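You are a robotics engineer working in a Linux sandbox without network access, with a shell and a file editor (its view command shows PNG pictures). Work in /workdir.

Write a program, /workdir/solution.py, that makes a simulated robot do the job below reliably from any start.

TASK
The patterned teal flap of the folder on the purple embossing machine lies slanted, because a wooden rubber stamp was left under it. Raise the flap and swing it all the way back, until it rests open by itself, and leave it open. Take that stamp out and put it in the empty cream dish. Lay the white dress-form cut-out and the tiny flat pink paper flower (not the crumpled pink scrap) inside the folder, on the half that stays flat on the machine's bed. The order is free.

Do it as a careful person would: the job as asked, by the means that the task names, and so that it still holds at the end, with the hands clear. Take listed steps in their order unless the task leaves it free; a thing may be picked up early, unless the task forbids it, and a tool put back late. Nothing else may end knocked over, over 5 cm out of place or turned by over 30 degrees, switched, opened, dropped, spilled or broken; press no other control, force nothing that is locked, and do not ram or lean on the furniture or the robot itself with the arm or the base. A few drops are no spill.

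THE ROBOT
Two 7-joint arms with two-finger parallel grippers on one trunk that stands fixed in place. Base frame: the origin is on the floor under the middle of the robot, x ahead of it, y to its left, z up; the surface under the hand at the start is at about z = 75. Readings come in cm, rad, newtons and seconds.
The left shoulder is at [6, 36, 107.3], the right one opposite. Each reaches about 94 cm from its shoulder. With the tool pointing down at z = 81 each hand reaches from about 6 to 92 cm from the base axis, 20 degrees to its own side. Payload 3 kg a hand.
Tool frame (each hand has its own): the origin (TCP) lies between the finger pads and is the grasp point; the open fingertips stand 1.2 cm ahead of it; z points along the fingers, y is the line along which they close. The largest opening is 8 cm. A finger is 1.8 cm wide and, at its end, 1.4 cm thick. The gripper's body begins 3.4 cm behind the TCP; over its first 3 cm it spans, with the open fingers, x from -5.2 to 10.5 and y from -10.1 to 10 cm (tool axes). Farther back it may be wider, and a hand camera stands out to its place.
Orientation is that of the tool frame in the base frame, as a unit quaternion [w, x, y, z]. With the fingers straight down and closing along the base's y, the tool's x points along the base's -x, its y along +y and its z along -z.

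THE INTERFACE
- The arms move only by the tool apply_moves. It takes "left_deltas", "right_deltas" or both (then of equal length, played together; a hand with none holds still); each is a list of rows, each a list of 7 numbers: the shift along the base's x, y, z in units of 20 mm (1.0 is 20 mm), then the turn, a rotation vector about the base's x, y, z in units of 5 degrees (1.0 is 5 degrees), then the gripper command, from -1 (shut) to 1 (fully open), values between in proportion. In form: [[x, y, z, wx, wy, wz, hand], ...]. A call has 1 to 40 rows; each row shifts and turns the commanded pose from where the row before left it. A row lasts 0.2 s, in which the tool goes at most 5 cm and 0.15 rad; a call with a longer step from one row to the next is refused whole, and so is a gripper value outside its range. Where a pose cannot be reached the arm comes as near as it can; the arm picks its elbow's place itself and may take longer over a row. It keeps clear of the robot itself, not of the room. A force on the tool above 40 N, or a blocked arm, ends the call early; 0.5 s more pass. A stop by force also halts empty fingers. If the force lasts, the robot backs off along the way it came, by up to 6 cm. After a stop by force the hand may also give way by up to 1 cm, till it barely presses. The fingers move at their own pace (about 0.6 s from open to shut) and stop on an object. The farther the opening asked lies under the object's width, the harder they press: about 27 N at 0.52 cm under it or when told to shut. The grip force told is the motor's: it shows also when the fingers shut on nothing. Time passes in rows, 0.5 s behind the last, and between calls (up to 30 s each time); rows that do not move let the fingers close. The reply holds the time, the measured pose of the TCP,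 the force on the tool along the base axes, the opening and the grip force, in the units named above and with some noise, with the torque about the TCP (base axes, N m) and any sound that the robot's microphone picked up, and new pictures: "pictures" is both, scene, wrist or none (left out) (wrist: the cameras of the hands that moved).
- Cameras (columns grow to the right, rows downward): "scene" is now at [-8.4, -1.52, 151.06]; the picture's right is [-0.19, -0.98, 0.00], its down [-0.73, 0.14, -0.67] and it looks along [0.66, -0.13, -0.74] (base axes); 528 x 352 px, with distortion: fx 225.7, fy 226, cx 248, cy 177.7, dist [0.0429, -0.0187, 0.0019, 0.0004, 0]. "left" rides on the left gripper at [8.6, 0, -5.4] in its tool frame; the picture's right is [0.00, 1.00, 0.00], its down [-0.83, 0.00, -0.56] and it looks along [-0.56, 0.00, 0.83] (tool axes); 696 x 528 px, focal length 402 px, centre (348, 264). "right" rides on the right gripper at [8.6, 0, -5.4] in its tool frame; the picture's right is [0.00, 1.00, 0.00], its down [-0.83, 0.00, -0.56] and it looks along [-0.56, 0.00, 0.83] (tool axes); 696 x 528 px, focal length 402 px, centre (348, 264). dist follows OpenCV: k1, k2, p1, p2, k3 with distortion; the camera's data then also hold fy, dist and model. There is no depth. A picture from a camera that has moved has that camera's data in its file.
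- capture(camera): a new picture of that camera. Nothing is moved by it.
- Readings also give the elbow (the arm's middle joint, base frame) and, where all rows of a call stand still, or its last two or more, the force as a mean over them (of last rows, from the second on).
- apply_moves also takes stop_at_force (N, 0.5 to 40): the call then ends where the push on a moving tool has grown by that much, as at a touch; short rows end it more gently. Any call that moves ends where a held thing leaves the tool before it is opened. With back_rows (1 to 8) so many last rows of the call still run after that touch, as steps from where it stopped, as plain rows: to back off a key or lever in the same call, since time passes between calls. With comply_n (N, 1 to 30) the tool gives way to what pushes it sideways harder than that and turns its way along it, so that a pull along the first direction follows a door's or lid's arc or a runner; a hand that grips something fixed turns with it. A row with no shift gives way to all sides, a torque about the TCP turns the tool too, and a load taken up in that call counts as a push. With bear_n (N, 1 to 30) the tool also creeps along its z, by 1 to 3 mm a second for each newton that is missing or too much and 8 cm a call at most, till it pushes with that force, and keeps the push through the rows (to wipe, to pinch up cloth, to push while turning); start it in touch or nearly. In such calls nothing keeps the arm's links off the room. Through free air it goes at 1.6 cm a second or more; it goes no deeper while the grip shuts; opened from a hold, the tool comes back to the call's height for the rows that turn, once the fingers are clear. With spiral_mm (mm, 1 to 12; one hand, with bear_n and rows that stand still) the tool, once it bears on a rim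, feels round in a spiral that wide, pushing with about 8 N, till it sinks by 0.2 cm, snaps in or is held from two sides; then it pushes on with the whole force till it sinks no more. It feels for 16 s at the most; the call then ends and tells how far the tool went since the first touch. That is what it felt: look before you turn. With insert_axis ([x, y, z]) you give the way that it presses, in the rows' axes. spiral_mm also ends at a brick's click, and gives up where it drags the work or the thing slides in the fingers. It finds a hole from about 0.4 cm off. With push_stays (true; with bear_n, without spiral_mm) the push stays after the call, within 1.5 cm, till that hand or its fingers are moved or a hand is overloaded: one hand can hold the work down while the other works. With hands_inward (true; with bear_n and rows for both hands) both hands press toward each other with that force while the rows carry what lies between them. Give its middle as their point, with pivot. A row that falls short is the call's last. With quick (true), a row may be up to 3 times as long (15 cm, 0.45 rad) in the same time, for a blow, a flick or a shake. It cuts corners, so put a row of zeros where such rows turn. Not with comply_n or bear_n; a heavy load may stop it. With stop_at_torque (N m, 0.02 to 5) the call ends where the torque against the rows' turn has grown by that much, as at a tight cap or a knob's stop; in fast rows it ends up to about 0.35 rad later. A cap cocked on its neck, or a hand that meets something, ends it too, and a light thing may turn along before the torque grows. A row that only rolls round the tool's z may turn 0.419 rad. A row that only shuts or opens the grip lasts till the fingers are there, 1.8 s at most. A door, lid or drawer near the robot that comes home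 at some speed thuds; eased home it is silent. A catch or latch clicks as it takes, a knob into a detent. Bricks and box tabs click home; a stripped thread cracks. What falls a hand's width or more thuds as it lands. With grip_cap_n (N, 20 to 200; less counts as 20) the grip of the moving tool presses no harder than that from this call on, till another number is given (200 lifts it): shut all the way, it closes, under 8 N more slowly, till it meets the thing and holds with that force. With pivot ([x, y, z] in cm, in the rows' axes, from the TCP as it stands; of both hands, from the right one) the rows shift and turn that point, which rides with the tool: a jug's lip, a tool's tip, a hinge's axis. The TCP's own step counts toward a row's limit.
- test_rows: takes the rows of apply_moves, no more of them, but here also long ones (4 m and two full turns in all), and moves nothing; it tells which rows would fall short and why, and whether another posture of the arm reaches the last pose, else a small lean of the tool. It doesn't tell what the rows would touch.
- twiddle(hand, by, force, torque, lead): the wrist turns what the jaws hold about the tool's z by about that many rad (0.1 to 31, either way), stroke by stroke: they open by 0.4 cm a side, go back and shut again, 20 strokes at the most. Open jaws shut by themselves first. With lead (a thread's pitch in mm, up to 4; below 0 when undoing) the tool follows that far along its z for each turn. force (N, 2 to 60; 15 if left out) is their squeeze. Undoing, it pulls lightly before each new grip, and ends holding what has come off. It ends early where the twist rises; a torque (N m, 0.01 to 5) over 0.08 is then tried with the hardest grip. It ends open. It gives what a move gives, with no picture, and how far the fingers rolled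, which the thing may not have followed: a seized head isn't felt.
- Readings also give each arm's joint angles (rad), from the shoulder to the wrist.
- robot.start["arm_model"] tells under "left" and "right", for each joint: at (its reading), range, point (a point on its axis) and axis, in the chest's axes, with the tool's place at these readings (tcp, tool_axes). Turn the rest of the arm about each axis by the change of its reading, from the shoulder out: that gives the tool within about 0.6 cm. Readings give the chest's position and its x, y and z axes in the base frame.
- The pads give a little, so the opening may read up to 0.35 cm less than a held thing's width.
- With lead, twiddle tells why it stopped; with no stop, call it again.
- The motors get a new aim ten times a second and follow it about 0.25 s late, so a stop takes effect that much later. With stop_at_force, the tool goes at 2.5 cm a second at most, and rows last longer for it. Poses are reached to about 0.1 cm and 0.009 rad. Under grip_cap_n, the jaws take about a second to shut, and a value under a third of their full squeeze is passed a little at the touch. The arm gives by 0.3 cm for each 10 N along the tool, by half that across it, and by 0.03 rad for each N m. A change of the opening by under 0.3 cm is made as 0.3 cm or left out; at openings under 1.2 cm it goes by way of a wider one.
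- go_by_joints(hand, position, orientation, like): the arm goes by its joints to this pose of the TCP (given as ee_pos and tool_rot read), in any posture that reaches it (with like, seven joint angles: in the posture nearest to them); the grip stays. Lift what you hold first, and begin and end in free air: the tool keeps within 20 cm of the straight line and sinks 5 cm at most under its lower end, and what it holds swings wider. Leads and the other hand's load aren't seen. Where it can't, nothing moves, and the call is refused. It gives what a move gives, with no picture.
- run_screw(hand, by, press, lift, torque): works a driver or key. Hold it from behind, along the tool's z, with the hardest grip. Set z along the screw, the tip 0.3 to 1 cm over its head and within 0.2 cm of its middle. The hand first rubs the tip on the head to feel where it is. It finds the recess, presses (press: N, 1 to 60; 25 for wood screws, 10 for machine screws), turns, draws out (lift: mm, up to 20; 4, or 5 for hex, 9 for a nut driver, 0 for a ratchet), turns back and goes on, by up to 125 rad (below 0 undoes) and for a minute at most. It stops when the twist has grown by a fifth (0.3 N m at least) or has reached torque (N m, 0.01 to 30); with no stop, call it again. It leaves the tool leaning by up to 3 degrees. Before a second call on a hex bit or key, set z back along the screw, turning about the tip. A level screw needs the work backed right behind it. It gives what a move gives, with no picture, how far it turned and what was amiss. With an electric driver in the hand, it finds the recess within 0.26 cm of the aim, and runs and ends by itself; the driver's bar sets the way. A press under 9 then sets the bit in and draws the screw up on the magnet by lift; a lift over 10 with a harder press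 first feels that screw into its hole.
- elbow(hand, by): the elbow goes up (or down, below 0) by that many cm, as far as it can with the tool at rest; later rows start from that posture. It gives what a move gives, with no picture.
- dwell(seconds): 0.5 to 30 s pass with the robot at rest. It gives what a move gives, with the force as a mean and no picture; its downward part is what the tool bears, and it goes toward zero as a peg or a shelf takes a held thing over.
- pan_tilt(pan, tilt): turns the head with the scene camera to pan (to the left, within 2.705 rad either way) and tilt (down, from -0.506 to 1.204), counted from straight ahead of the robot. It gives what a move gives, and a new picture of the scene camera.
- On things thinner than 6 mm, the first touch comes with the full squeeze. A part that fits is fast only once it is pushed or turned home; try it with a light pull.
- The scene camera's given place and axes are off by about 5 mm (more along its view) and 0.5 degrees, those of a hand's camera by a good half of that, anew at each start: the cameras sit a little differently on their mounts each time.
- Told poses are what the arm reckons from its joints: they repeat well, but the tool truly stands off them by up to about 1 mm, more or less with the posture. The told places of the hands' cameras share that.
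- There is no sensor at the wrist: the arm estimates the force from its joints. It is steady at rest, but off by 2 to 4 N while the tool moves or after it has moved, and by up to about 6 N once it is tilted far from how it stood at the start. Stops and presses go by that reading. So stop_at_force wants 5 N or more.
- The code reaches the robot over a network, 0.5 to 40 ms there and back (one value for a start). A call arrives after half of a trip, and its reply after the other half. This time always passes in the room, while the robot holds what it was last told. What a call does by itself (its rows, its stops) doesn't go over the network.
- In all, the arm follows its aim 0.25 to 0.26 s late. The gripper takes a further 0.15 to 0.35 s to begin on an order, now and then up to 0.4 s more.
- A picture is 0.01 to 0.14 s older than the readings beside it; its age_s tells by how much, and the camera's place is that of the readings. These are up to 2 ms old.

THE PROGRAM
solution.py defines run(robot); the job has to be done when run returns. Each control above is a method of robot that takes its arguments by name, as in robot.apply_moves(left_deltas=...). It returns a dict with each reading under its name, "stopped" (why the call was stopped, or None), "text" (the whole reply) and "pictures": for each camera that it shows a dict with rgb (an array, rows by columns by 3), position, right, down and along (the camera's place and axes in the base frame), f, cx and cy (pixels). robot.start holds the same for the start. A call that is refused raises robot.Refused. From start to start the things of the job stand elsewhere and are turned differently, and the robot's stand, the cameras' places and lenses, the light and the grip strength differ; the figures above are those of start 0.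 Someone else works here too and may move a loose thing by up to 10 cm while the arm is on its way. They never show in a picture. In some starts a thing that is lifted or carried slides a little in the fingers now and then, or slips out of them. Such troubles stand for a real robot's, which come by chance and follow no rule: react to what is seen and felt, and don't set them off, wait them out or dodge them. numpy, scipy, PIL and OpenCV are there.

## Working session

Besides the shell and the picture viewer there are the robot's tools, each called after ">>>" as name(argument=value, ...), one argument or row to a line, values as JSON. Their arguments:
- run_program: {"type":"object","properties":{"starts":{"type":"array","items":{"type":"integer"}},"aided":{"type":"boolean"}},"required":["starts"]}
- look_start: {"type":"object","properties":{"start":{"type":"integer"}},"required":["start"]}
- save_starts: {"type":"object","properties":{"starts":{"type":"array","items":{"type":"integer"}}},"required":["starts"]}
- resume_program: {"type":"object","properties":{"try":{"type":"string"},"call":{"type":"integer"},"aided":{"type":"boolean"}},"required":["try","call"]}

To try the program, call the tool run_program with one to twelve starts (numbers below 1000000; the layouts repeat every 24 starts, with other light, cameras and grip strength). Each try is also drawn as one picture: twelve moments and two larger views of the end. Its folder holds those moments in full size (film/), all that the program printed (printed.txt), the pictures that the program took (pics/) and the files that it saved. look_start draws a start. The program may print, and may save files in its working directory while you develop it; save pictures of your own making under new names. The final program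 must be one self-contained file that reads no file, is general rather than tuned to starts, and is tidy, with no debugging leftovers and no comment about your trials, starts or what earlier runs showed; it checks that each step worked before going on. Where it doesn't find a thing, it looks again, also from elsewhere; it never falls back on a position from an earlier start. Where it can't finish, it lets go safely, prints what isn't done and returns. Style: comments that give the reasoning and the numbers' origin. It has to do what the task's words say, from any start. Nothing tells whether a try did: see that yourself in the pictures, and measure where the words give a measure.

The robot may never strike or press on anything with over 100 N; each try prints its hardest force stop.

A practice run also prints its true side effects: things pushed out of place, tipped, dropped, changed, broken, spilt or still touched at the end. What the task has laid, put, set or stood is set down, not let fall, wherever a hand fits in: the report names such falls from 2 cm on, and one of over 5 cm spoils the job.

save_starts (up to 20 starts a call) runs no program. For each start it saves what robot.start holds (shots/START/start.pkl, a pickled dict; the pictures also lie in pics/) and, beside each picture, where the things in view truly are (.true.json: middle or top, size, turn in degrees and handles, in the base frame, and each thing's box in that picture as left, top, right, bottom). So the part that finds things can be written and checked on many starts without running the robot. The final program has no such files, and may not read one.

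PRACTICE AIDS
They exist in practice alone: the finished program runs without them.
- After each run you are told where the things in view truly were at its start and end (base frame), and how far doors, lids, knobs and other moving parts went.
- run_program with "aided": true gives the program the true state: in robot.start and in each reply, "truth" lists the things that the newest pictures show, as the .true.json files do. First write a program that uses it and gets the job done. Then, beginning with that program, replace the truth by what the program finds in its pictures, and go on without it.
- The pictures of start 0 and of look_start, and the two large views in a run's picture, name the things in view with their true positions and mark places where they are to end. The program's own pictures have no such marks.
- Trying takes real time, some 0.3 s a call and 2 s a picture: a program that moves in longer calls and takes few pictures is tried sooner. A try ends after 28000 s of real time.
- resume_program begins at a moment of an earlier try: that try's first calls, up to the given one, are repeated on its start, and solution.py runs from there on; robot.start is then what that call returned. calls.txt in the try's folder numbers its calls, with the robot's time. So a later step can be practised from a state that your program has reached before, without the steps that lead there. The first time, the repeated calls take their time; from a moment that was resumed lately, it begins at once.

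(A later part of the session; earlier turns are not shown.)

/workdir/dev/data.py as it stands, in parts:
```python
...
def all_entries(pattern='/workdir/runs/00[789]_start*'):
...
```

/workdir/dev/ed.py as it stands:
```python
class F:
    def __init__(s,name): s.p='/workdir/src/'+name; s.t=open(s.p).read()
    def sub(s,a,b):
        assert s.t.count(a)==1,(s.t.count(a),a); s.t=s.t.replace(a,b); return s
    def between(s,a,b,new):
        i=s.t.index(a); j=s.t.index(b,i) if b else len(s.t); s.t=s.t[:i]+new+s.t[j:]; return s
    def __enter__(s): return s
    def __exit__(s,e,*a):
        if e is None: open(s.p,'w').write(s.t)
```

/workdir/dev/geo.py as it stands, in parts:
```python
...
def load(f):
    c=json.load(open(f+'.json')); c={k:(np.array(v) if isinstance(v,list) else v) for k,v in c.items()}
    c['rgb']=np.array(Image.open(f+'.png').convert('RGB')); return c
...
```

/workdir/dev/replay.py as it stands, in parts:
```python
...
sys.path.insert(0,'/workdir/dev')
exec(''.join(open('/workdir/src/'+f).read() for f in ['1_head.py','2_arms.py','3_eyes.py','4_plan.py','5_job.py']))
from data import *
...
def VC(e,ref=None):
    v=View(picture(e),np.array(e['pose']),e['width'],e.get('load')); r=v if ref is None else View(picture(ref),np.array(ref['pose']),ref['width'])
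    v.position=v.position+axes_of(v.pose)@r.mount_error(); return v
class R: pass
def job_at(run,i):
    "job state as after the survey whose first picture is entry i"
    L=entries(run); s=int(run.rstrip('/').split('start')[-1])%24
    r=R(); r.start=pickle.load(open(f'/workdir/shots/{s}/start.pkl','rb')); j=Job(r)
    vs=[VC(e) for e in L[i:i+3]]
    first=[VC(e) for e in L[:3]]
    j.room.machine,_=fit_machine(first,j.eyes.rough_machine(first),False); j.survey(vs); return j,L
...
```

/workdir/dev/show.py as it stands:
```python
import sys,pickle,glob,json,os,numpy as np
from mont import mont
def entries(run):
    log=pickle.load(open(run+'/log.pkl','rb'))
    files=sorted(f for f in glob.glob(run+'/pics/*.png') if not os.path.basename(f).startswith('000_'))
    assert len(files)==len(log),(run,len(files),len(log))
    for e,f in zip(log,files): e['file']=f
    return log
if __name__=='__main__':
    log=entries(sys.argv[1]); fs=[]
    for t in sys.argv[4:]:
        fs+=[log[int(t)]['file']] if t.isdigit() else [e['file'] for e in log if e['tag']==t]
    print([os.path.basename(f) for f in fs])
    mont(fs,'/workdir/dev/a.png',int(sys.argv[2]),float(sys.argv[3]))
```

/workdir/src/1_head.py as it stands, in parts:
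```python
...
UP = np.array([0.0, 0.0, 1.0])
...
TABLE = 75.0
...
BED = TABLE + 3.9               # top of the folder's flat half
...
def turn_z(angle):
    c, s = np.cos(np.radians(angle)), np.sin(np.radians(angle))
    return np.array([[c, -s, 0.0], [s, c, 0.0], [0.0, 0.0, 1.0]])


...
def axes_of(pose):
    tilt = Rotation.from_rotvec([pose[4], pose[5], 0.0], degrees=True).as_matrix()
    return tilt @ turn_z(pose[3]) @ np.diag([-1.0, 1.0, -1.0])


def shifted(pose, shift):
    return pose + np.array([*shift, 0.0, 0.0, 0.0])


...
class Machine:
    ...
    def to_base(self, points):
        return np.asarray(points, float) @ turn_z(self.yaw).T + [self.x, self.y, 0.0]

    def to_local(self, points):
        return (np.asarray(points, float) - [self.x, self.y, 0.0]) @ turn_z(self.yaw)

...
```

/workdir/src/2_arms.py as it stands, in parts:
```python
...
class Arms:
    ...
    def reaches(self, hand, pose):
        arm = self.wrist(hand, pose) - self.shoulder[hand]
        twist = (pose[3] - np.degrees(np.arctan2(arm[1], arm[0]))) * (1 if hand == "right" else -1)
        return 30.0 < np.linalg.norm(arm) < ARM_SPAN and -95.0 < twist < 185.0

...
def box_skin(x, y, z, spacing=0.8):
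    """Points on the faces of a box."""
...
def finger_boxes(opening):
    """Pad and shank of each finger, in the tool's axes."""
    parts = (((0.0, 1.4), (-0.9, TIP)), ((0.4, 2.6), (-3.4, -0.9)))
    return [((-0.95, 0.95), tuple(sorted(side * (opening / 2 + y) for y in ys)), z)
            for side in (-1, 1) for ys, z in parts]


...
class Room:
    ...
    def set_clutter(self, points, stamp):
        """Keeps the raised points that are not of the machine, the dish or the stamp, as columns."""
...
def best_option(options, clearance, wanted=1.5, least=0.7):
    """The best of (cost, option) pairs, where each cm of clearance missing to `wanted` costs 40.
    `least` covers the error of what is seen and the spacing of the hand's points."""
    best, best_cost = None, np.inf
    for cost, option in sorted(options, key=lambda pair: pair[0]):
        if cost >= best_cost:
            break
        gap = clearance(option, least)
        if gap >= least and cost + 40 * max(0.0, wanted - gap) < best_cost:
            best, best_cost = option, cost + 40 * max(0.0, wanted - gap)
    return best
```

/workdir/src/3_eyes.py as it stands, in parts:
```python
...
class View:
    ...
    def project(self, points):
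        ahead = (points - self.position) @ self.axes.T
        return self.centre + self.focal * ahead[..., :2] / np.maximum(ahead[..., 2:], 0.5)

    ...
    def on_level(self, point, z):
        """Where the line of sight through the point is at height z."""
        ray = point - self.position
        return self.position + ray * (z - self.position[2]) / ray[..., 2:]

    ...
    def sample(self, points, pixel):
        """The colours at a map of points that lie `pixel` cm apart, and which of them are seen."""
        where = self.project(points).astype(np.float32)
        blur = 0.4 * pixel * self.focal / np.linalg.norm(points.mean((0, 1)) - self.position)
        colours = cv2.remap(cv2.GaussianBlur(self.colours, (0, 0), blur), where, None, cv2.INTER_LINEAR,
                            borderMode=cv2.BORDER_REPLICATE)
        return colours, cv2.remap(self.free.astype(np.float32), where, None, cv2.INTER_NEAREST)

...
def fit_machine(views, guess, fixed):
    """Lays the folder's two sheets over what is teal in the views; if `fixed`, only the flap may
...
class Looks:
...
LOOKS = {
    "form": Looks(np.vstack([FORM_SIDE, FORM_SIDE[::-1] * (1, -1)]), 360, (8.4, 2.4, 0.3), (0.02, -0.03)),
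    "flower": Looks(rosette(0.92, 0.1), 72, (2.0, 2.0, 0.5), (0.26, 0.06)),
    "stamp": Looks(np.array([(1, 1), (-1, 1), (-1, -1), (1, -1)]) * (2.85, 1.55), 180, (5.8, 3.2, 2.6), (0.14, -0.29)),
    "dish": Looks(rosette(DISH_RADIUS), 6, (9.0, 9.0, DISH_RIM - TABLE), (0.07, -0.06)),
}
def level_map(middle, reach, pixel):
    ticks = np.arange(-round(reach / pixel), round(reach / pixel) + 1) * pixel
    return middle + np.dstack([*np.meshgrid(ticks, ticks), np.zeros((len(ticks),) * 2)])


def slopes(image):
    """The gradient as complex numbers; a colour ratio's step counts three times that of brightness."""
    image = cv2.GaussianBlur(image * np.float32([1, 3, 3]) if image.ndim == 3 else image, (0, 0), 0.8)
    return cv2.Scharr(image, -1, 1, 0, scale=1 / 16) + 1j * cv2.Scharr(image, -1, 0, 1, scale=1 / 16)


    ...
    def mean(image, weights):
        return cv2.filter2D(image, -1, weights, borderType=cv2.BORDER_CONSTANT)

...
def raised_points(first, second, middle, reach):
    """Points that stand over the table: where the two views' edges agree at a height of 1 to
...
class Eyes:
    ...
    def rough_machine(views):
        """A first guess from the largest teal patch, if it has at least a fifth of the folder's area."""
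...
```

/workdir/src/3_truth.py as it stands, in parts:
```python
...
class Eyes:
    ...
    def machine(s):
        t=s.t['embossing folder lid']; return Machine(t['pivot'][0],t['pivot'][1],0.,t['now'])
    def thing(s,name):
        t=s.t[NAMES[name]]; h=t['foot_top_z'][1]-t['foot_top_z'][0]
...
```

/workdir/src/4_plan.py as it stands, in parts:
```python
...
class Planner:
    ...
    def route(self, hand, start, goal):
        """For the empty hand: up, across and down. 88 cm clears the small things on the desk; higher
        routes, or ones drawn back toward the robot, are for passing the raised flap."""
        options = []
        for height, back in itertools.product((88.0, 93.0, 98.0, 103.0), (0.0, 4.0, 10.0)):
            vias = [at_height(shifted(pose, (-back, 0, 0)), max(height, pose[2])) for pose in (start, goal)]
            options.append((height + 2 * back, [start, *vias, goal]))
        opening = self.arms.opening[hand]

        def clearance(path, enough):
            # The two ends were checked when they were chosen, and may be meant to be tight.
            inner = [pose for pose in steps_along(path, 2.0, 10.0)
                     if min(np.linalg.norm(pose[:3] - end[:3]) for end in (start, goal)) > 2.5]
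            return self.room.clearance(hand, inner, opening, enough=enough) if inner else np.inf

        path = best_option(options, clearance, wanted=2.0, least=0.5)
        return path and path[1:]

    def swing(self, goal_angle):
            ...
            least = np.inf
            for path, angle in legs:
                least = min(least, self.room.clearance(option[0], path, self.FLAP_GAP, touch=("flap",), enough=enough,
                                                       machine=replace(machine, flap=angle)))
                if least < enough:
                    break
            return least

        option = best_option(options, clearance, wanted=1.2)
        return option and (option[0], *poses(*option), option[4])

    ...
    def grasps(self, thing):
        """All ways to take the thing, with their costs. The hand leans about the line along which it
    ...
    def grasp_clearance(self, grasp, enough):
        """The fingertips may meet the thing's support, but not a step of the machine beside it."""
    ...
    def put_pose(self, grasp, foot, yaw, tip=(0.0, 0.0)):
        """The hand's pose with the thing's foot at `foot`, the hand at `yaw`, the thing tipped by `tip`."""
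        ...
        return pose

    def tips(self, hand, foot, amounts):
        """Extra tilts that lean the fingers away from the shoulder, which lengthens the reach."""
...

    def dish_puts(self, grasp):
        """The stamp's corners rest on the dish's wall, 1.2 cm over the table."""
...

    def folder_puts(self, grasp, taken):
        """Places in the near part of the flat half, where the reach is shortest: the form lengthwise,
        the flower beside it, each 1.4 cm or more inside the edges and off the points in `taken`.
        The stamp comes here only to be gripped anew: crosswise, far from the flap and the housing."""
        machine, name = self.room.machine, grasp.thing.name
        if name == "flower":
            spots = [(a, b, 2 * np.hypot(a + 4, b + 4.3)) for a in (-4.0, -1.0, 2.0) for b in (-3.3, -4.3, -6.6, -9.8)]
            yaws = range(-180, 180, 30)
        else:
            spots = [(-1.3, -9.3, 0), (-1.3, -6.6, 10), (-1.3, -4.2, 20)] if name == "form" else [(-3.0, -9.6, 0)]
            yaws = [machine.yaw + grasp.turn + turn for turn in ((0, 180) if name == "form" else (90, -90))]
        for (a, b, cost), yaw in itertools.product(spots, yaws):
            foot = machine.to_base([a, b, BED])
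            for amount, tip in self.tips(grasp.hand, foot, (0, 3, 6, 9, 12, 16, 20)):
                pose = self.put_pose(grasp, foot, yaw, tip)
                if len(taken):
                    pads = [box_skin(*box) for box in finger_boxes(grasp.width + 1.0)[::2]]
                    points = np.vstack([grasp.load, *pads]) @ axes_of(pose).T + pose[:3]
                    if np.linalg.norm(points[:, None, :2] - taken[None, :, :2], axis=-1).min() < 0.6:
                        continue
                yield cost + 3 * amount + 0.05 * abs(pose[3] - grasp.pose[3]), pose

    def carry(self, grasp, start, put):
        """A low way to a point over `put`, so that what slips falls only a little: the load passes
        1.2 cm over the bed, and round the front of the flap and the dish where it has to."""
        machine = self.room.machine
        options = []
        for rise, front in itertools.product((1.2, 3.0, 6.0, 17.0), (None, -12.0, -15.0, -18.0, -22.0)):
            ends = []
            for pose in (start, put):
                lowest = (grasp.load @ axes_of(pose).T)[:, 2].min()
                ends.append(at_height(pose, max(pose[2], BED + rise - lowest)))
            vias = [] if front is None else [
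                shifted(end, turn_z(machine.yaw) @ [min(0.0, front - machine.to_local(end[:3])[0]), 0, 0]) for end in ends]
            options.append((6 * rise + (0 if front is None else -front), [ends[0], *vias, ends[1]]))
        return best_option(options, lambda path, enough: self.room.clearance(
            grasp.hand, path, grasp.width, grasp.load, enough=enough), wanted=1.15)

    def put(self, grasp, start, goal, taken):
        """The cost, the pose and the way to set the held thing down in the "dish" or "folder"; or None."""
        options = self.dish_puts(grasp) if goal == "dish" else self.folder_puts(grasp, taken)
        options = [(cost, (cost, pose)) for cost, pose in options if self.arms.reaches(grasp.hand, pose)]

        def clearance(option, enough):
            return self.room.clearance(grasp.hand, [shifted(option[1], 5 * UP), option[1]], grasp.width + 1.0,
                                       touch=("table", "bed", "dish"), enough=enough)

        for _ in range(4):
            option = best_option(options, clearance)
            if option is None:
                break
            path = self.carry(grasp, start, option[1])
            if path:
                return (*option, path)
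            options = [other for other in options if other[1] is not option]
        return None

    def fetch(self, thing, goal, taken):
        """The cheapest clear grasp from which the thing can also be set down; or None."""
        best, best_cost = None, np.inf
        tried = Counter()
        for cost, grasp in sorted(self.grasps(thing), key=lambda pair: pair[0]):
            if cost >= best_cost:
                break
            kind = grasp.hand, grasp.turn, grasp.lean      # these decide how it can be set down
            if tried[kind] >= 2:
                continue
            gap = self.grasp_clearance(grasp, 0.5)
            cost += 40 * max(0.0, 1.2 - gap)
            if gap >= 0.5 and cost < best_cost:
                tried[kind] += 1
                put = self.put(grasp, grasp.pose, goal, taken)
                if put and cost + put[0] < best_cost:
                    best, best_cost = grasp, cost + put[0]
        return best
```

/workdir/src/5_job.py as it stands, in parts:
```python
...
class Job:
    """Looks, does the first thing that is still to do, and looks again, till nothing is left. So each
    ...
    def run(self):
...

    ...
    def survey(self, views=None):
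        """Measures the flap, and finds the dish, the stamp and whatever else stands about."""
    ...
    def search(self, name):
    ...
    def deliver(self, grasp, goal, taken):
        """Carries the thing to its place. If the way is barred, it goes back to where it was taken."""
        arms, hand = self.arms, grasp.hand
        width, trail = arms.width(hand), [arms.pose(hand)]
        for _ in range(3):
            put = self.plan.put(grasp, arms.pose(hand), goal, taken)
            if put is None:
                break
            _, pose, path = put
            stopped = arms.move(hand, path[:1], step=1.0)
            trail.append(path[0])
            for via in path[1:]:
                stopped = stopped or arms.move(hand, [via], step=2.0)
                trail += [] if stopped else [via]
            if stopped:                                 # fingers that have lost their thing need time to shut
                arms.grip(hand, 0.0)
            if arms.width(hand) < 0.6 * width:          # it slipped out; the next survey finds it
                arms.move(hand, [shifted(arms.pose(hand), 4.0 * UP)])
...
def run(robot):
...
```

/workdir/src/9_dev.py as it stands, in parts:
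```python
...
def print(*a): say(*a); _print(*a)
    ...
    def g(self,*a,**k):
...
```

```bash
cd /workdir; grep -v "find dish\|survey" runs/013_start12/out.txt | cut -c1-220; cat runs/013_*/out.txt | grep -E "find (form|flower|stamp|dish)" | python3 -c "
import sys,re,collections
D=collections.defaultdict(list)
for l in sys.stdin:
    m=re.search(r'find (\w+) (\d) pic (\d+) fit ([\d.]+) rival ([\d.]+) (None)?',l)
    if not m.group(6): D[m.group(1),m.group(2)].append((float(m.group(4)),float(m.group(5))))
    else: D[m.group(1),'none'].append((float(m.group(4)),0))
for k,v in sorted(D.items()): print(k,len(v),'fit',sorted(a for a,b in v)[:4],'max',max(a for a,b in v),'rival',sorted(b for a,b in v)[-3:])
"; grep -h "fetch" runs/013_*/out.txt | sed 's/np.float64//; s/array//' | cut -c1-130
```

```text
9   machine [75.75  3.83 -0.48 22.35  0.93] [-0.35 -0.27  1.85]
9   machine [75.75  3.83 -0.48 22.    0.93] [-0.35 -0.27  1.5 ]
9   find stamp 3 pic 2 fit 0.11 rival 0.00 None 
9 swing (101.0, ('right', array([72.66, -7.37, 83.53, -1.21, 39.96, -2.51]), array([ 72.77,   6.16,  90.88,   0.97, -10.87, -15.  ]))) cpu 3
49   machine [75.75  3.83 -0.48 98.    0.66] [-0.35 -0.27  0.8 ]
49   find stamp 3 pic 5 fit 0.39 rival 0.10 (array([75.38, -5.75, 78.9 ]), 90) [-0.52 -0.25  0.  ]
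49 fetch ('stamp', 'dish', np.float64(98.0), ('right', array([75.38, -5.92, 81.59,  0.  ,  8.  ,  0.  ]), 5.8)) cpu 1
59   find stamp 1 pic 6 fit 0.37 rival 0.06 (array([75.7 , -5.55, 78.9 ]), 90) [-0.2  -0.05  0.  ]
68 pick (True, 5.83, 23.8, None) cpu 0
75    true move rubber stamp [75.9, -5.5, 80.2] -> [66.3, 14.6, 81.4] -120.0 8
82 set_down (array([ 66.3 ,  15.02,  79.45, -30.  ,   0.  ,   0.  ]), 5.83) cpu 0
86    true move rubber stamp [66.3, 14.6, 81.4] -> [66.3, 14.9, 77.4] -120.0 6
90   machine [75.75  3.83 -0.48 98.    0.89] [-0.35 -0.27  0.7 ]
90   find stamp 3 pic 10 fit 0.43 rival 0.13 (array([65.94, 14.38, 76.2 ]), 60) [-0.36 -0.52  0.4 ] ERR
90 swing (150.0, ('left', array([72.77,  5.53, 90.98,  0.08, -8.02, -7.96]), array([ 72.84,  14.33,  85.05,   0.15, -35.  ,  -1.83]))) cpu 0
130   machine [ 75.75   3.83  -0.48 150.     0.95] [-0.35 -0.27  0.  ]
130   find stamp 3 pic 13 fit 0.44 rival 0.09 (array([65.94, 14.34, 76.2 ]), 60) [-0.36 -0.56  0.4 ] ERR
130   find form 3 pic 13 fit 0.59 rival 0.20 (array([52.22, -5.18, 75.  ]), 0) [-0.08 -0.18  0.  ]
130   find flower 3 pic 13 fit 0.59 rival 0.16 (array([50.82,  2.74, 75.  ]), 52) [-0.18 -0.26  0.  ]
130 fetch ('form', 'folder', np.float64(150.0), ('right', array([52.22, -5.18, 76.2 ,  0.  ,  0.  ,  0.  ]), 2.4)) cpu 0
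149   find form 1 pic 14 fit 0.61 rival 0.17 (array([52.3 , -5.06, 75.  ]), 0) [ 0.   -0.06  0.  ]
158   MOVE right stopped in row 8 (right hand): the force on the tool passed its limit at 40 N (the readings are from off [-0.03  0.06  1.51  0.   -0.11  0.11]
161 pick (True, 2.48, 18.7, None) cpu 0
167   touch right [74.41 -5.5  80.18] F [-1.0, -0.5, -0.4]
171 set_down (array([74.37, -5.46, 79.3 , -0.48,  0.  ,  0.  ]), 2.48) cpu 0
176    true move chipboard dress form [51.8, -5.0, 75.2] -> [73.9, -5.4, 79.0] -91.0 0
180   machine [ 75.75   3.83  -0.48 150.     0.87] [-0.35 -0.27  0.  ]
180   find stamp 3 pic 17 fit 0.44 rival 0.17 (array([65.94, 14.34, 76.2 ]), 60) [-0.36 -0.56  0.4 ] ERR
180   find form 3 pic 17 fit 0.51 rival 0.18 (array([74.1 , -5.59, 78.9 ]), 0) [-0.3  -0.19  0.  ]
180   find flower 3 pic 17 fit 0.60 rival 0.18 (array([50.82,  2.74, 75.  ]), 52) [-0.18 -0.26  0.  ]
180 fetch ('flower', 'folder', np.float64(150.0), ('right', array([50.82,  2.74, 76.2 , 52.  ,  0.  ,  0.  ]), 2.0)) cpu 25
213   find flower 1 pic 18 fit 0.49 rival 0.16 (array([50.9 ,  2.94, 75.  ]), 50) [-0.1  -0.06  0.  ]
221   touch right [50.88  2.92 76.2 ] F [-1.7, 0.0, 0.0]
224 pick (True, 1.74, 20.6, None) cpu 0
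232   touch right [71.76 -0.39 80.15] F [-1.0, -0.2, -0.6]
236 set_down (array([71.72, -0.44, 79.3 , 60.  ,  0.  ,  0.  ]), 1.74) cpu 0
240    true move paper flower [51.0, 3.0, 75.3] -> [71.7, -0.6, 79.1] -82.0 0
244   machine [ 75.75   3.83  -0.48 150.     0.85] [-0.35 -0.27  0.  ]
244   find stamp 3 pic 21 fit 0.45 rival 0.14 (array([65.94, 14.38, 76.2 ]), 60) [-0.36 -0.52  0.4 ] ERR
244   find form 3 pic 21 fit 0.51 rival 0.20 (array([74.1 , -5.55, 78.9 ]), 0) [-0.3  -0.15  0.  ]
244   find flower 3 pic 21 fit 0.59 rival 0.17 (array([71.3 , -0.87, 78.9 ]), 62) [-0.4  -0.27  0.  ]
244 Done: the flap lies open, the stamp is in the dish, the form and the flower are in the folder.
('dish', '1') 12 fit [0.43, 0.44, 0.45, 0.45] max 0.68 rival [0.0, 0.08, 0.09]
('dish', '3') 74 fit [0.41, 0.43, 0.43, 0.43] max 0.74 rival [0.21, 0.21, 0.21]
('flower', '1') 13 fit [0.44, 0.46, 0.46, 0.47] max 0.53 rival [0.16, 0.16, 0.18]
('flower', '3') 37 fit [0.54, 0.54, 0.54, 0.54] max 0.62 rival [0.18, 0.2, 0.22]
('form', '1') 12 fit [0.5, 0.53, 0.54, 0.55] max 0.63 rival [0.18, 0.18, 0.18]
('form', '3') 37 fit [0.49, 0.5, 0.5, 0.5] max 0.6 rival [0.21, 0.21, 0.21]
('stamp', '1') 12 fit [0.33, 0.34, 0.37, 0.37] max 0.61 rival [0.23, 0.23, 0.24]
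('stamp', '3') 62 fit [0.35, 0.36, 0.39, 0.39] max 0.54 rival [0.21, 0.22, 0.25]
('stamp', 'none') 13 fit [0.08, 0.09, 0.1, 0.1] max 0.28 rival [0, 0, 0]
58 fetch ('stamp', 'dish', (98.0), ('left', ([75.7 , -0.76, 81.58,  0.  ,  8.  , -5.  ]), 5.8)) cpu 3
136 fetch ('form', 'folder', (150.0), ('right', ([52.36, -0.15, 76.2 ,  0.  ,  0.  ,  0.  ]), 2.4)) cpu 0
196 fetch ('flower', 'folder', (150.0), ('right', ([50.96,  7.77, 76.2 , 54.  ,  0.  ,  0.  ]), 2.0)) cpu 24
48 fetch ('stamp', 'dish', (99.0), ('right', ([ 80.26,  -5.67,  81.57,   0.  ,   8.  , -10.  ]), 5.8)) cpu 4
69 fetch ('stamp', 'dish', (99.0), ('right', ([ 80.42,  -5.67,  81.57,   0.  ,   8.  , -10.  ]), 5.8)) cpu 3
166 fetch ('form', 'folder', (150.0), ('right', ([57.23, -5.12, 76.2 ,  0.  ,  0.  ,  0.  ]), 2.4)) cpu 1
234 fetch ('flower', 'folder', (150.0), ('right', ([ 55.83,   2.84,  76.2 , 112.  ,   0.  ,   0.  ]), 2.0)) cpu 26
49 fetch ('stamp', 'dish', (98.0), ('right', ([75.38, -5.92, 81.59,  0.  ,  8.  ,  0.  ]), 5.8)) cpu 1
130 fetch ('form', 'folder', (150.0), ('right', ([52.22, -5.18, 76.2 ,  0.  ,  0.  ,  0.  ]), 2.4)) cpu 0
180 fetch ('flower', 'folder', (150.0), ('right', ([50.82,  2.74, 76.2 , 52.  ,  0.  ,  0.  ]), 2.0)) cpu 25
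50 fetch ('stamp', 'dish', (99.0), ('right', ([ 80.56,  -5.64,  81.55,   0.  ,   8.  , -15.  ]), 5.8)) cpu 3
138 fetch ('form', 'folder', (150.0), ('right', ([57.4 , -4.86, 76.2 ,  0.  ,  0.  ,  0.  ]), 2.4)) cpu 0
188 fetch ('flower', 'folder', (150.0), ('right', ([56.08,  3.06, 76.2 , 52.  ,  0.  ,  0.  ]), 2.0)) cpu 34
49 fetch ('stamp', 'dish', (98.0), ('left', ([ 76.21,  -5.63,  81.58, -54.  ,  -8.09,  -5.88]), 5.8)) cpu 7
160 fetch ('form', 'folder', (150.0), ('right', ([57.37, -5.08, 76.2 ,  0.  ,  0.  ,  0.  ]), 2.4)) cpu 0
210 fetch ('flower', 'folder', (150.0), ('right', ([ 55.97,   2.84,  76.2 , -55.  ,   0.  ,   0.  ]), 2.0)) cpu 32
49 fetch ('stamp', 'dish', (100.0), ('right', ([ 85.81, -10.76,  81.55,   0.  ,   8.  , -15.  ]), 5.8)) cpu 1
144 fetch ('form', 'folder', (150.0), ('right', ([62.55, -9.99, 76.2 ,  0.  ,  0.  ,  0.  ]), 2.4)) cpu 1
196 fetch ('flower', 'folder', (150.0), ('right', ([61.23, -2.03, 76.2 , 50.  ,  0.  ,  0.  ]), 2.0)) cpu 58
48 fetch ('stamp', 'dish', (99.0), ('right', ([ 78.48,  -6.81,  81.53,  22.  ,   7.49, -18.54]), 5.8)) cpu 4
144 fetch ('form', 'folder', (150.0), ('right', ([52.5 , -5.05, 76.2 ,  0.  ,  0.  ,  0.  ]), 2.4)) cpu 0
193 fetch ('flower', 'folder', (150.0), ('right', ([51.1 ,  2.87, 76.2 , 52.  ,  0.  ,  0.  ]), 2.0)) cpu 21
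58 fetch ('stamp', 'dish', (99.0), ('left', ([ 80.67,  -0.66,  81.52,   0.  ,   8.  , -20.  ]), 5.8)) cpu 4
139 fetch ('form', 'folder', (149.0), ('right', ([57.52,  0.07, 76.2 ,  0.  ,  0.  ,  0.  ]), 2.4)) cpu 1
199 fetch ('flower', 'folder', (149.0), ('left', ([56.16,  7.99, 76.2 , 52.  ,  0.  ,  0.  ]), 2.0)) cpu 20
48 fetch ('stamp', 'dish', (99.0), ('right', ([ 85.42, -10.73,  81.56,   0.  ,   4.  , -15.  ]), 5.8)) cpu 1
143 fetch ('form', 'folder', (150.0), ('right', ([ 62.38, -10.12,  76.2 ,   0.  ,   0.  ,   0.  ]), 2.4)) cpu 2
221 fetch ('flower', 'folder', (150.0), ('right', ([ 60.98,  -2.2 ,  76.2 , 112.  ,   0.  ,   0.  ]), 2.0)) cpu 43
48 fetch ('stamp', 'dish', (98.0), ('right', ([ 80.61, -10.65,  81.59,   0.  ,   8.  ,   0.  ]), 5.8)) cpu 1
127 fetch ('form', 'folder', (150.0), ('right', ([ 57.37, -10.12,  76.2 ,   0.  ,   0.  ,   0.  ]), 2.4)) cpu 0
178 fetch ('flower', 'folder', (150.0), ('right', ([55.89, -2.16, 76.2 , 50.  ,  0.  ,  0.  ]), 2.0)) cpu 23
56 fetch ('stamp', 'dish', (98.0), ('left', ([75.88, -0.82, 81.58,  0.  ,  8.  , -5.  ]), 5.8)) cpu 3
133 fetch ('form', 'folder', (151.0), ('left', ([52.47, -0.2 , 76.2 ,  0.  ,  0.  ,  0.  ]), 2.4)) cpu 0
183 fetch ('flower', 'folder', (151.0), ('right', ([50.95,  7.72, 76.2 , 54.  ,  0.  ,  0.  ]), 2.0)) cpu 21
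49 fetch ('stamp', 'dish', (98.0), ('right', ([ 80.58,  -5.66,  81.57,   0.  ,   8.  , -10.  ]), 5.8)) cpu 1
136 fetch ('form', 'folder', (150.0), ('right', ([57.39, -4.91, 76.2 ,  0.  ,  0.  ,  0.  ]), 2.4)) cpu 0
188 fetch ('flower', 'folder', (150.0), ('right', ([ 56.07,   2.97,  76.2 , -23.  ,   0.  ,   0.  ]), 2.0)) cpu 30
242 fetch ('flower', 'folder', (150.0), ('right', ([56.07,  3.01, 76.2 , 97.  ,  0.  ,  0.  ]), 2.0)) cpu 23
```

```bash
cd /workdir; cat dev/data.py; python3 dev/replay.py 013_start18:3 013_start11:3 013_start2:3
```

```text
import pickle,glob,json,numpy as np
from PIL import Image
from show import entries
def all_entries(pattern='/workdir/runs/00[789]_start*'):
    out=[]
    for run in sorted(glob.glob(pattern)):
        known={}
        for e in entries(run):
            for t in e['truth'] or []: known[t['name']]=t
            e['known']=dict(known); e['seen']={t['name']:t for t in e['truth'] or []}; e['run']=run.split('/')[-1]
            out.append(e)
    return out
def picture(e): return dict(e['pic'],rgb=np.array(Image.open(e['file']).convert('RGB')))
def start_entries(starts=range(24)):
    from truth import truth
    out=[]
    for s in starts:
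        st=pickle.load(open(f'/workdir/shots/{s}/start.pkl','rb'))
        for c in ('left','right'):
            p=dict(st['pictures'][c]); p.pop('rgb')
            seen={t['name']:t for t in json.load(open(f'/workdir/shots/{s}/pics/000_{c}.true.json'))['things']}
            out.append(dict(tag='start',cam=c,pic=p,file=f'/workdir/shots/{s}/pics/000_{c}.png',known=truth(s),seen=seen,width=8.,run=f'shot{s}',rgb=st['pictures'][c]['rgb']))
    return out
_p=picture
def picture(e): return dict(e['pic'],rgb=e['rgb']) if 'rgb' in e else _p(e)
```

View /workdir/dev/a.png

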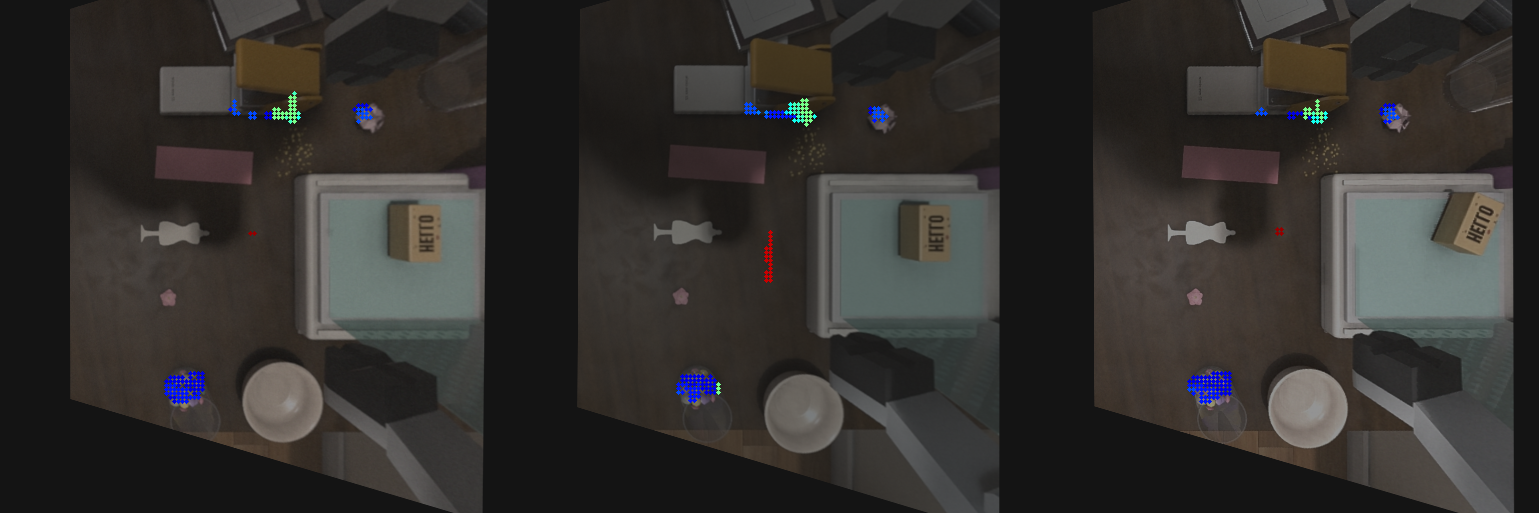

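```bash
cd /workdir; PYTHONPATH=/workdir/dev python3 - <<'E'
from ed import F
with F('3_eyes.py') as f:
    f.between('def raised_points(','class Eyes:','''def raised_points(first, others, middle, reach):
    """Points that stand over the table: where the first view's edges agree with those of the other
    views at a height of 1 to 10 cm, and clearly better than on the table or the floor."""
    pixel = 0.15
    points = level_map(middle, reach, pixel)
    colours, seen = first.sample(points, pixel)
    mine = slopes(colours)

    def common(a, b):
        return cv2.GaussianBlur((a * b.conj()).real.sum(-1), (0, 0), 3.5)

    levels = np.array([0.0, *np.arange(TABLE, TABLE + 10.1, 0.25)])
    strength = common(mine, mine) + 0.06 ** 2
    votes, voters = np.zeros((2, len(levels), *seen.shape))
    for other, (k, z) in itertools.product(others, enumerate(levels)):
        colours, also_seen = other.sample(first.on_level(points, z), pixel)
        theirs = slopes(colours)
        also_seen = cv2.erode(also_seen, np.ones((9, 9)))
        votes[k] += also_seen * common(mine, theirs) / np.sqrt(strength * (common(theirs, theirs) + 0.06 ** 2))
        voters[k] += also_seen
    agreement = votes / np.maximum(voters, 1)
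    height, best = levels[agreement.argmax(0)], agreement.max(0)
    sure = (cv2.erode(seen, np.ones((9, 9))) * voters[1] > 0) & (height >= TABLE + 1.0)
    sure &= (best > 0.75) & (best > agreement[:3].max(0) + 0.25)
    sure = ndimage.binary_opening(sure, np.ones((3, 3))) & ((np.abs(mine) ** 2).sum(-1) > strength)
    return first.on_level(points[sure], height[sure][:, None])


''')
with F('5_job.py') as f:
    f.between('        raised = [raised_points','\n    def search','''        room.set_clutter(raised_points(self.views[1], self.views[::2], desk, 32.0), self.stamp)
''')
E
cat > dev/t_clutter.py <<'E'
from replay import *
import glob,multiprocessing as mp
def one(run):
    L=entries(run); out=[]
    idx=[i for i in range(len(L)-2) if all(e['tag']=='view_from' for e in L[i:i+3]) and (i==0 or L[i-1]['tag']!='view_from' or i==3)]
    r=R(); r.start=pickle.load(open(f"/workdir/shots/{int(run.split('start')[-1])%24}/start.pkl",'rb')); j=Job(r)
    first=[VC(e) for e in L[:3]]
    j.room.machine,_=fit_machine(first,j.eyes.rough_machine(first),False)
    for i in idx[1:5]:
        j.survey([VC(e) for e in L[i:i+3]]); P=j.room.machine.to_local(j.room.clutter.data)
        tub=np.hypot(P[:,0]+23.1,P[:,1]-9.9)<4; right=P[:,1]<-20.5; bad=P[~tub&~right]
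        out.append('%d: tub %d(%.0f) right %d bad %d %s'%(i,tub.sum(),P[tub,2].max() if tub.any() else 0,right.sum(),len(bad),np.round(bad[bad[:,2].argmax()]) if len(bad) else ''))
    return run.split('/')[-1]+' | '+' | '.join(out)
if __name__=='__main__':
    cv2.setNumThreads(1)
    with mp.Pool(2) as p:
        for s in p.map(one,sorted(glob.glob('/workdir/runs/'+sys.argv[1]))): print(s)
E
python3 dev/t_clutter.py '01[23]_start*'
```

```text
012_start28 | 3: tub 135(77) right 276 bad 0  | 8: tub 128(76) right 196 bad 0  | 15: tub 147(77) right 274 bad 14 [ 9.  6. 82.] | 19: tub 137(77) right 231 bad 7 [ 9.  6. 82.]
012_start34 | 3: tub 154(81) right 169 bad 0  | 7: tub 180(81) right 290 bad 0  | 12: tub 159(81) right 249 bad 0  | 19: tub 159(81) right 228 bad 7 [ 9.  6. 82.]
013_start10 | 3: tub 104(76) right 255 bad 0  | 8: tub 104(76) right 269 bad 0  | 15: tub 94(76) right 235 bad 0  | 19: tub 84(76) right 120 bad 0 
013_start11 | 3: tub 116(80) right 248 bad 0  | 7: tub 142(80) right 264 bad 0  | 12: tub 134(80) right 265 bad 0  | 19: tub 138(80) right 242 bad 0 
013_start12 | 3: tub 82(76) right 272 bad 0  | 8: tub 54(76) right 230 bad 0  | 15: tub 78(80) right 307 bad 0  | 19: tub 100(76) right 299 bad 0 
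013_start14 | 3: tub 183(77) right 244 bad 0  | 8: tub 155(77) right 229 bad 0  | 15: tub 181(77) right 243 bad 0  | 19: tub 191(77) right 244 bad 0 
013_start17 | 3: tub 110(76) right 278 bad 0  | 8: tub 112(76) right 210 bad 0  | 15: tub 86(76) right 277 bad 0  | 19: tub 116(76) right 296 bad 0 
013_start18 | 3: tub 126(76) right 247 bad 0  | 8: tub 136(77) right 223 bad 0  | 15: tub 136(76) right 166 bad 0  | 19: tub 132(76) right 277 bad 0 
013_start2 | 3: tub 127(77) right 212 bad 0  | 8: tub 128(77) right 213 bad 0  | 15: tub 130(77) right 230 bad 0  | 19: tub 134(77) right 248 bad 0 
013_start4 | 3: tub 122(76) right 301 bad 0  | 8: tub 130(76) right 242 bad 0  | 15: tub 122(76) right 259 bad 0  | 19: tub 112(76) right 237 bad 0 
013_start42 | 3: tub 124(76) right 219 bad 0  | 8: tub 130(76) right 210 bad 0  | 15: tub 110(76) right 210 bad 0  | 19: tub 88(76) right 218 bad 7 [ 9.  6. 81.]
013_start5 | 3: tub 70(76) right 275 bad 0  | 8: tub 76(76) right 246 bad 0  | 15: tub 72(76) right 273 bad 0  | 19: tub 70(76) right 224 bad 0 
013_start6 | 3: tub 164(80) right 338 bad 0  | 8: tub 132(80) right 307 bad 0  | 15: tub 112(80) right 234 bad 0  | 19: tub 146(80) right 328 bad 7 [ 9.  6. 82.]
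013_start9 | 3: tub 128(76) right 254 bad 0  | 8: tub 129(77) right 224 bad 0  | 15: tub 126(76) right 207 bad 0  | 19: tub 141(77) right 242 bad 0 
```

```bash
cd /workdir; PYTHONPATH=/workdir/dev python3 - <<'E'
from ed import F
with F('2_arms.py') as f:
    f.sub('''    """The best of (cost, option) pairs, where each cm of clearance missing to `wanted` costs 40.
    `least` covers the error of what is seen and the spacing of the hand's points."""''','''    """The best of (cost, option) pairs, where each cm of clearance missing to `wanted` costs 40;
    (inf, None) if none has `least`, which covers the error of what is seen and of the hand's points."""''')
    f.sub('''            best, best_cost = option, cost + 40 * max(0.0, wanted - gap)
    return best
''','''            best, best_cost = option, cost + 40 * max(0.0, wanted - gap)
    return best_cost, best
''')
with F('4_plan.py') as f:
    f.sub('path = best_option(options, clearance, wanted=2.0, least=0.5)','_, path = best_option(options, clearance, wanted=2.0, least=0.5)')
    f.sub('option = best_option(options, clearance, wanted=1.2)','_, option = best_option(options, clearance, wanted=1.2)')
    f.between('    def folder_puts','    def carry','''    def folder_puts(self, grasp):
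        """Places in the near part of the flat half, where the reach is shortest: the form lengthwise,
        the flower beside it, each 1.4 cm or more inside the edges. The stamp comes here only to be
        gripped anew: crosswise, far from the flap and the housing."""
        machine, name = self.room.machine, grasp.thing.name
        if name == "flower":
            spots = [(a, b, 2 * np.hypot(a + 4, b + 4.3)) for a in (-4.0, -1.0, 2.0) for b in (-3.3, -4.3, -6.6, -9.8)]
            yaws = range(-180, 180, 30)
        else:
            spots = [(-1.3, -9.3, 0), (-1.3, -6.6, 10), (-1.3, -4.2, 20)] if name == "form" else [(-3.0, -9.6, 0)]
            yaws = [machine.yaw + grasp.turn + turn for turn in ((0, 180) if name == "form" else (90, -90))]
        for (a, b, cost), yaw in itertools.product(spots, yaws):
            foot = machine.to_base([a, b, BED])
            for amount, tip in self.tips(grasp.hand, foot, (0, 3, 6, 9, 12, 16, 20)):
                pose = self.put_pose(grasp, foot, yaw, tip)
                yield cost + 3 * amount + 0.05 * abs(pose[3] - grasp.pose[3]), pose

''')
    f.sub('''        """A low way to a point over `put`, so''','''        """The cost of a low way to a point over `put`, and that way. It is low so''')
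    f.between('    def put(self','','''    def put(self, grasp, start, goal, taken):
        """The cost, the pose and the way to set the held thing down in the "dish" or the "folder",
        clear of the points in `taken`. If there is none, the cost is infinite."""
        options = self.dish_puts(grasp) if goal == "dish" else self.folder_puts(grasp)
        options = [(cost, pose) for cost, pose in options if self.arms.reaches(grasp.hand, pose)]
        taken = cKDTree(np.reshape(taken, (-1, 3))[:, :2])
        spread = np.vstack([grasp.load, *(box_skin(*box) for box in finger_boxes(grasp.width + 1.0)[::2])])

        def clearance(pose, enough):
            if taken.query((spread @ axes_of(pose).T + pose[:3])[:, :2])[0].min() < 0.6:
                return -np.inf
            return self.room.clearance(grasp.hand, [shifted(pose, 5 * UP), pose], grasp.width + 1.0,
                                       touch=("table", "bed", "dish"), enough=enough)

        best = np.inf, None, None
        for _ in range(4):
            cost, pose = best_option(options, clearance)
            if cost + 25 >= best[0]:        # 25 is what a low way round the flap costs
                break
            way_cost, way = self.carry(grasp, start, pose)
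            best = min(best, (cost + way_cost, pose, way), key=lambda put: put[0])
            options = [option for option in options if abs(option[1][3] - pose[3]) > 10]
        return best

    def fetch(self, thing, goal, taken):
        """The cheapest clear grasp from which the thing can also be set down; or None."""
        best, best_cost = None, np.inf
        put_costs = Counter()       # by what decides how the thing can be set down
        for cost, grasp in sorted(self.grasps(thing), key=lambda pair: pair[0]):
            kind = grasp.hand, grasp.lean, thing.name != "flower" and grasp.turn
            if cost + put_costs[kind] < best_cost:
                gap = self.grasp_clearance(grasp, 0.5)
                cost += 40 * max(0.0, 1.2 - gap)
                if gap >= 0.5 and cost + put_costs[kind] < best_cost:
                    put_costs[kind] = self.put(grasp, grasp.pose, goal, taken)[0]
                    if cost + put_costs[kind] < best_cost:
                        best, best_cost = grasp, cost + put_costs[kind]
        return best
''')
with F('5_job.py') as f:
    f.sub('''            put = self.plan.put(grasp, arms.pose(hand), goal, taken)
            if put is None:
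                break
            _, pose, path = put
''','''            _, pose, path = self.plan.put(grasp, arms.pose(hand), goal, taken)
            if path is None:
                break
''')
E
cat > dev/t_plan.py <<'E'
from replay import *
import glob,multiprocessing as mp
def one(run):
    j,L=job_at(run,3); t=time.process_time(); g=j.plan.fetch(j.stamp,'dish',()); t=time.process_time()-t
    if not g: return run+' none'
    c,p,w=j.plan.put(g,g.pose,'dish',()); m=j.room.machine
    return '%s dish %s: %s %s cost %.0f put %s low %.1f via a %s cpu %.0f'%(run.split('/')[-1],m.to_local([*j.room.dish,0])[:2].round(),g.hand,g.pose[3:].round(),c,p[3:].round(),(g.load@axes_of(w[-1]).T+w[-1][:3])[:,2].min(),[round(m.to_local(x[:3])[0]) for x in w],t)
if __name__=='__main__':
    cv2.setNumThreads(1)
    with mp.Pool(2) as p:
        for s in p.map(one,sorted(glob.glob('/workdir/runs/'+sys.argv[1]))): print(s)
E
python3 dev/t_plan.py '01[23]_start*'; PYTHONPATH=dev python3 dev/show.py runs/013_start11 2 1 6 7
```

```text
012_start28 dish [-10.  11.]: left [  0.   8. -20.] cost 29 put [-30. -10. -17.] low 80.1 via a [-1, -15, -15, -10] cpu 17
012_start34 dish [-8. 11.]: left [-2.  8. -5.] cost 24 put [-30.  -2.  -4.] low 80.1 via a [0, -15, -15, -8] cpu 11
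013_start10 dish [-8. 11.]: left [ 0.  8. -5.] cost 24 put [-30.  -2.  -4.] low 80.1 via a [0, -15, -15, -8] cpu 11
013_start11 dish [-11.  11.]: right [0. 8. 0.] cost 64 put [-30.   6.  -8.] low 80.1 via a [0, -15, -15, -12] cpu 14
013_start12 dish [-10.  11.]: right [0. 8. 0.] cost 24 put [-30.   0.   0.] low 80.1 via a [0, -15, -15, -10] cpu 11
013_start14 dish [-11.  11.]: right [  0.   8. -20.] cost 52 put [  0.   0. -20.] low 80.1 via a [-1, -15, -15, -11] cpu 14
013_start17 dish [-7. 10.]: left [ 36.   3. -10.] cost 30 put [-60.  -9.  -5.] low 80.1 via a [-5, -15, -15, -7] cpu 38
013_start18 dish [-12.  10.]: right [  0.   8. -15.] cost 52 put [  0.   0. -15.] low 80.1 via a [0, -15, -15, -13] cpu 11
013_start2 dish [-13.  11.]: left [ 22.   4. -20.] cost 45 put [-120.  -17.   10.] low 80.1 via a [2, -15, -15, -12] cpu 16
013_start4 dish [-10.  11.]: left [  2.   9. -20.] cost 35 put [-30. -10. -17.] low 80.1 via a [0, -15, -15, -10] cpu 15
013_start42 dish [-13.  10.]: right [  0.   8. -15.] cost 52 put [  0.   0. -15.] low 80.1 via a [0, -15, -15, -13] cpu 11
013_start5 dish [-14.  10.]: right [2. 8. 0.] cost 22 put [0. 0. 0.] low 80.1 via a [0, -15, -15, -14] cpu 11
013_start6 dish [-8. 11.]: left [ 0.  8. -5.] cost 40 put [-30.  -2.  -4.] low 80.1 via a [0, -15, -15, -8] cpu 18
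013_start9 dish [-11.  11.]: right [  0.   8. -10.] cost 52 put [  0.   0. -10.] low 80.1 via a [0, -15, -15, -11] cpu 14
['034_right.png', '036_right.png']
```

View /workdir/dev/a.png

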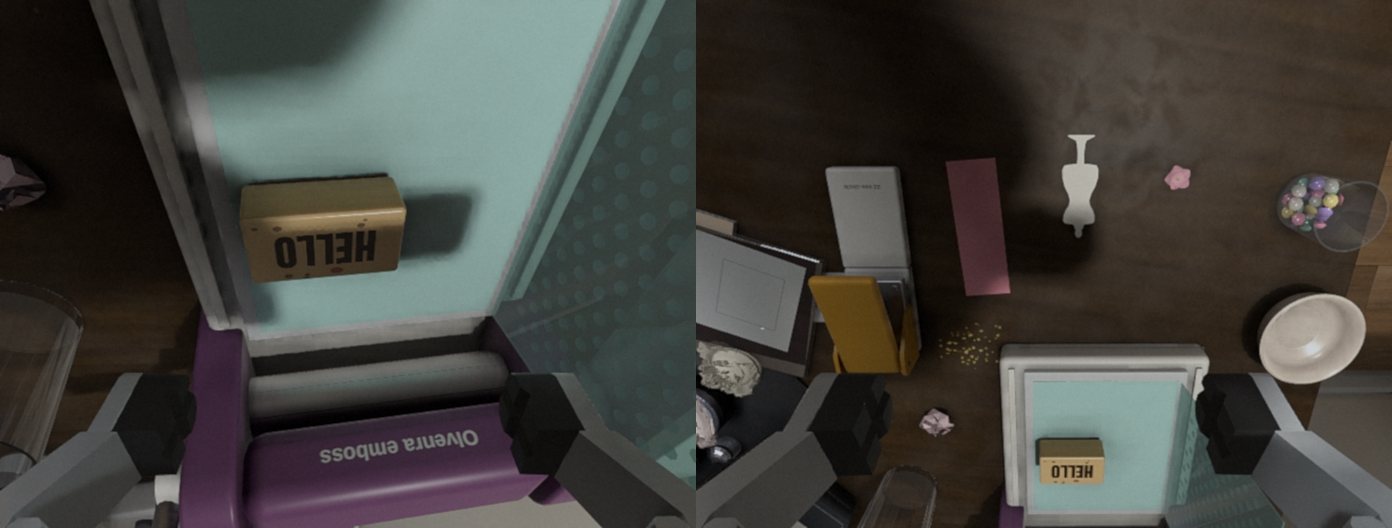

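```bash
cd /workdir; cat > dev/t_col.py <<'E'
from replay import *
import glob
N={'stamp':'rubber stamp','form':'chipboard dress form','flower':'paper flower','dish':'bead dish'}
R_={k:[] for k in N}
for e in all_entries('/workdir/runs/01[23]_start*'):
    if e['width']<7.9 or e['machine'] is None: continue
    v=VC(e)
    for k,n in N.items():
        t=e['seen'].get(n)
        if not t: continue
        if k=='stamp' and (e['known']['embossing folder lid']['now']<60 or t['centre'][2]<79): continue
        c=np.array([*t['centre'][:2],t['foot_top_z'][1]])
        if k=='form': c=c+turn_z(t['yaw']+90)@[.5,0,0]
        o=LOOKS[k].outline; P=np.vstack([o*s for s in (.2,.4,.6,.8)]); 
        if k=='stamp': P=np.array([(a,b) for a in np.linspace(-2.6,2.6,20) for b in np.linspace(-1.3,1.3,10)])
        P=np.column_stack([P,np.zeros(len(P))])@turn_z(t['yaw']+(90 if k=='form' else 0)).T+c
        uv=v.project(P).round().astype(int)
        if (uv<0).any() or (uv[:,0]>695).any() or (uv[:,1]>527).any() or not v.free[uv[:,1],uv[:,0]].all(): continue
        col=v.colours[uv[:,1],uv[:,0]]
        R_[k].append((*np.median(col,0),np.sqrt(np.exp(-((col[:,1:]-LOOKS[k].colour)**2).sum(-1)/(2*.11**2)).mean())))
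for k,r in R_.items():
    r=np.array(r); print(k,len(r),LOOKS[k].colour); print(np.percentile(r,[0,5,25,50,75,95,100],axis=0).T)
    if k=='stamp': print(r[np.argsort(r[:,0])][::4].T)
E
python3 dev/t_col.py
```

```text
stamp 45 (0.14, -0.29)
[[ 4.03  4.17  4.36  4.76  5.08  5.31  5.32]
 [ 0.13  0.14  0.16  0.16  0.17  0.18  0.18]
 [-0.33 -0.32 -0.3  -0.29 -0.28 -0.26 -0.25]
 [ 0.83  0.86  0.88  0.91  0.92  0.94  0.97]]
[[ 4.03  4.22  4.28  4.39  4.51  4.61  4.78  4.98  5.02  5.18  5.27  5.32]
 [ 0.17  0.17  0.16  0.18  0.18  0.15  0.16  0.16  0.16  0.13  0.17  0.14]
 [-0.29 -0.29 -0.28 -0.27 -0.31 -0.25 -0.26 -0.3  -0.3  -0.28 -0.31 -0.26]
 [ 0.87  0.92  0.92  0.88  0.85  0.93  0.88  0.86  0.91  0.94  0.89  0.91]]
form 221 (0.02, -0.03)
[[ 4.18  4.36  4.68  5.09  5.32  5.46  5.55]
 [-0.04 -0.    0.02  0.03  0.04  0.05  0.06]
 [-0.09 -0.08 -0.06 -0.04 -0.03 -0.01  0.05]
 [ 0.8   0.88  0.94  0.96  0.97  0.98  0.99]]
flower 220 (0.26, 0.06)
[[ 3.38  3.94  4.45  4.79  5.07  5.2   5.3 ]
 [ 0.18  0.25  0.27  0.29  0.3   0.32  0.37]
 [-0.01  0.03  0.05  0.07  0.09  0.1   0.13]
 [ 0.61  0.83  0.9   0.92  0.94  0.96  0.97]]
dish 194 (0.07, -0.06)
[[ 4.3   4.64  4.84  4.95  5.2   5.43  5.47]
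 [ 0.02  0.04  0.07  0.12  0.14  0.16  0.17]
 [-0.29 -0.28 -0.27 -0.23 -0.06 -0.03 -0.01]
 [ 0.47  0.58  0.62  0.65  0.96  0.99  1.  ]]
```

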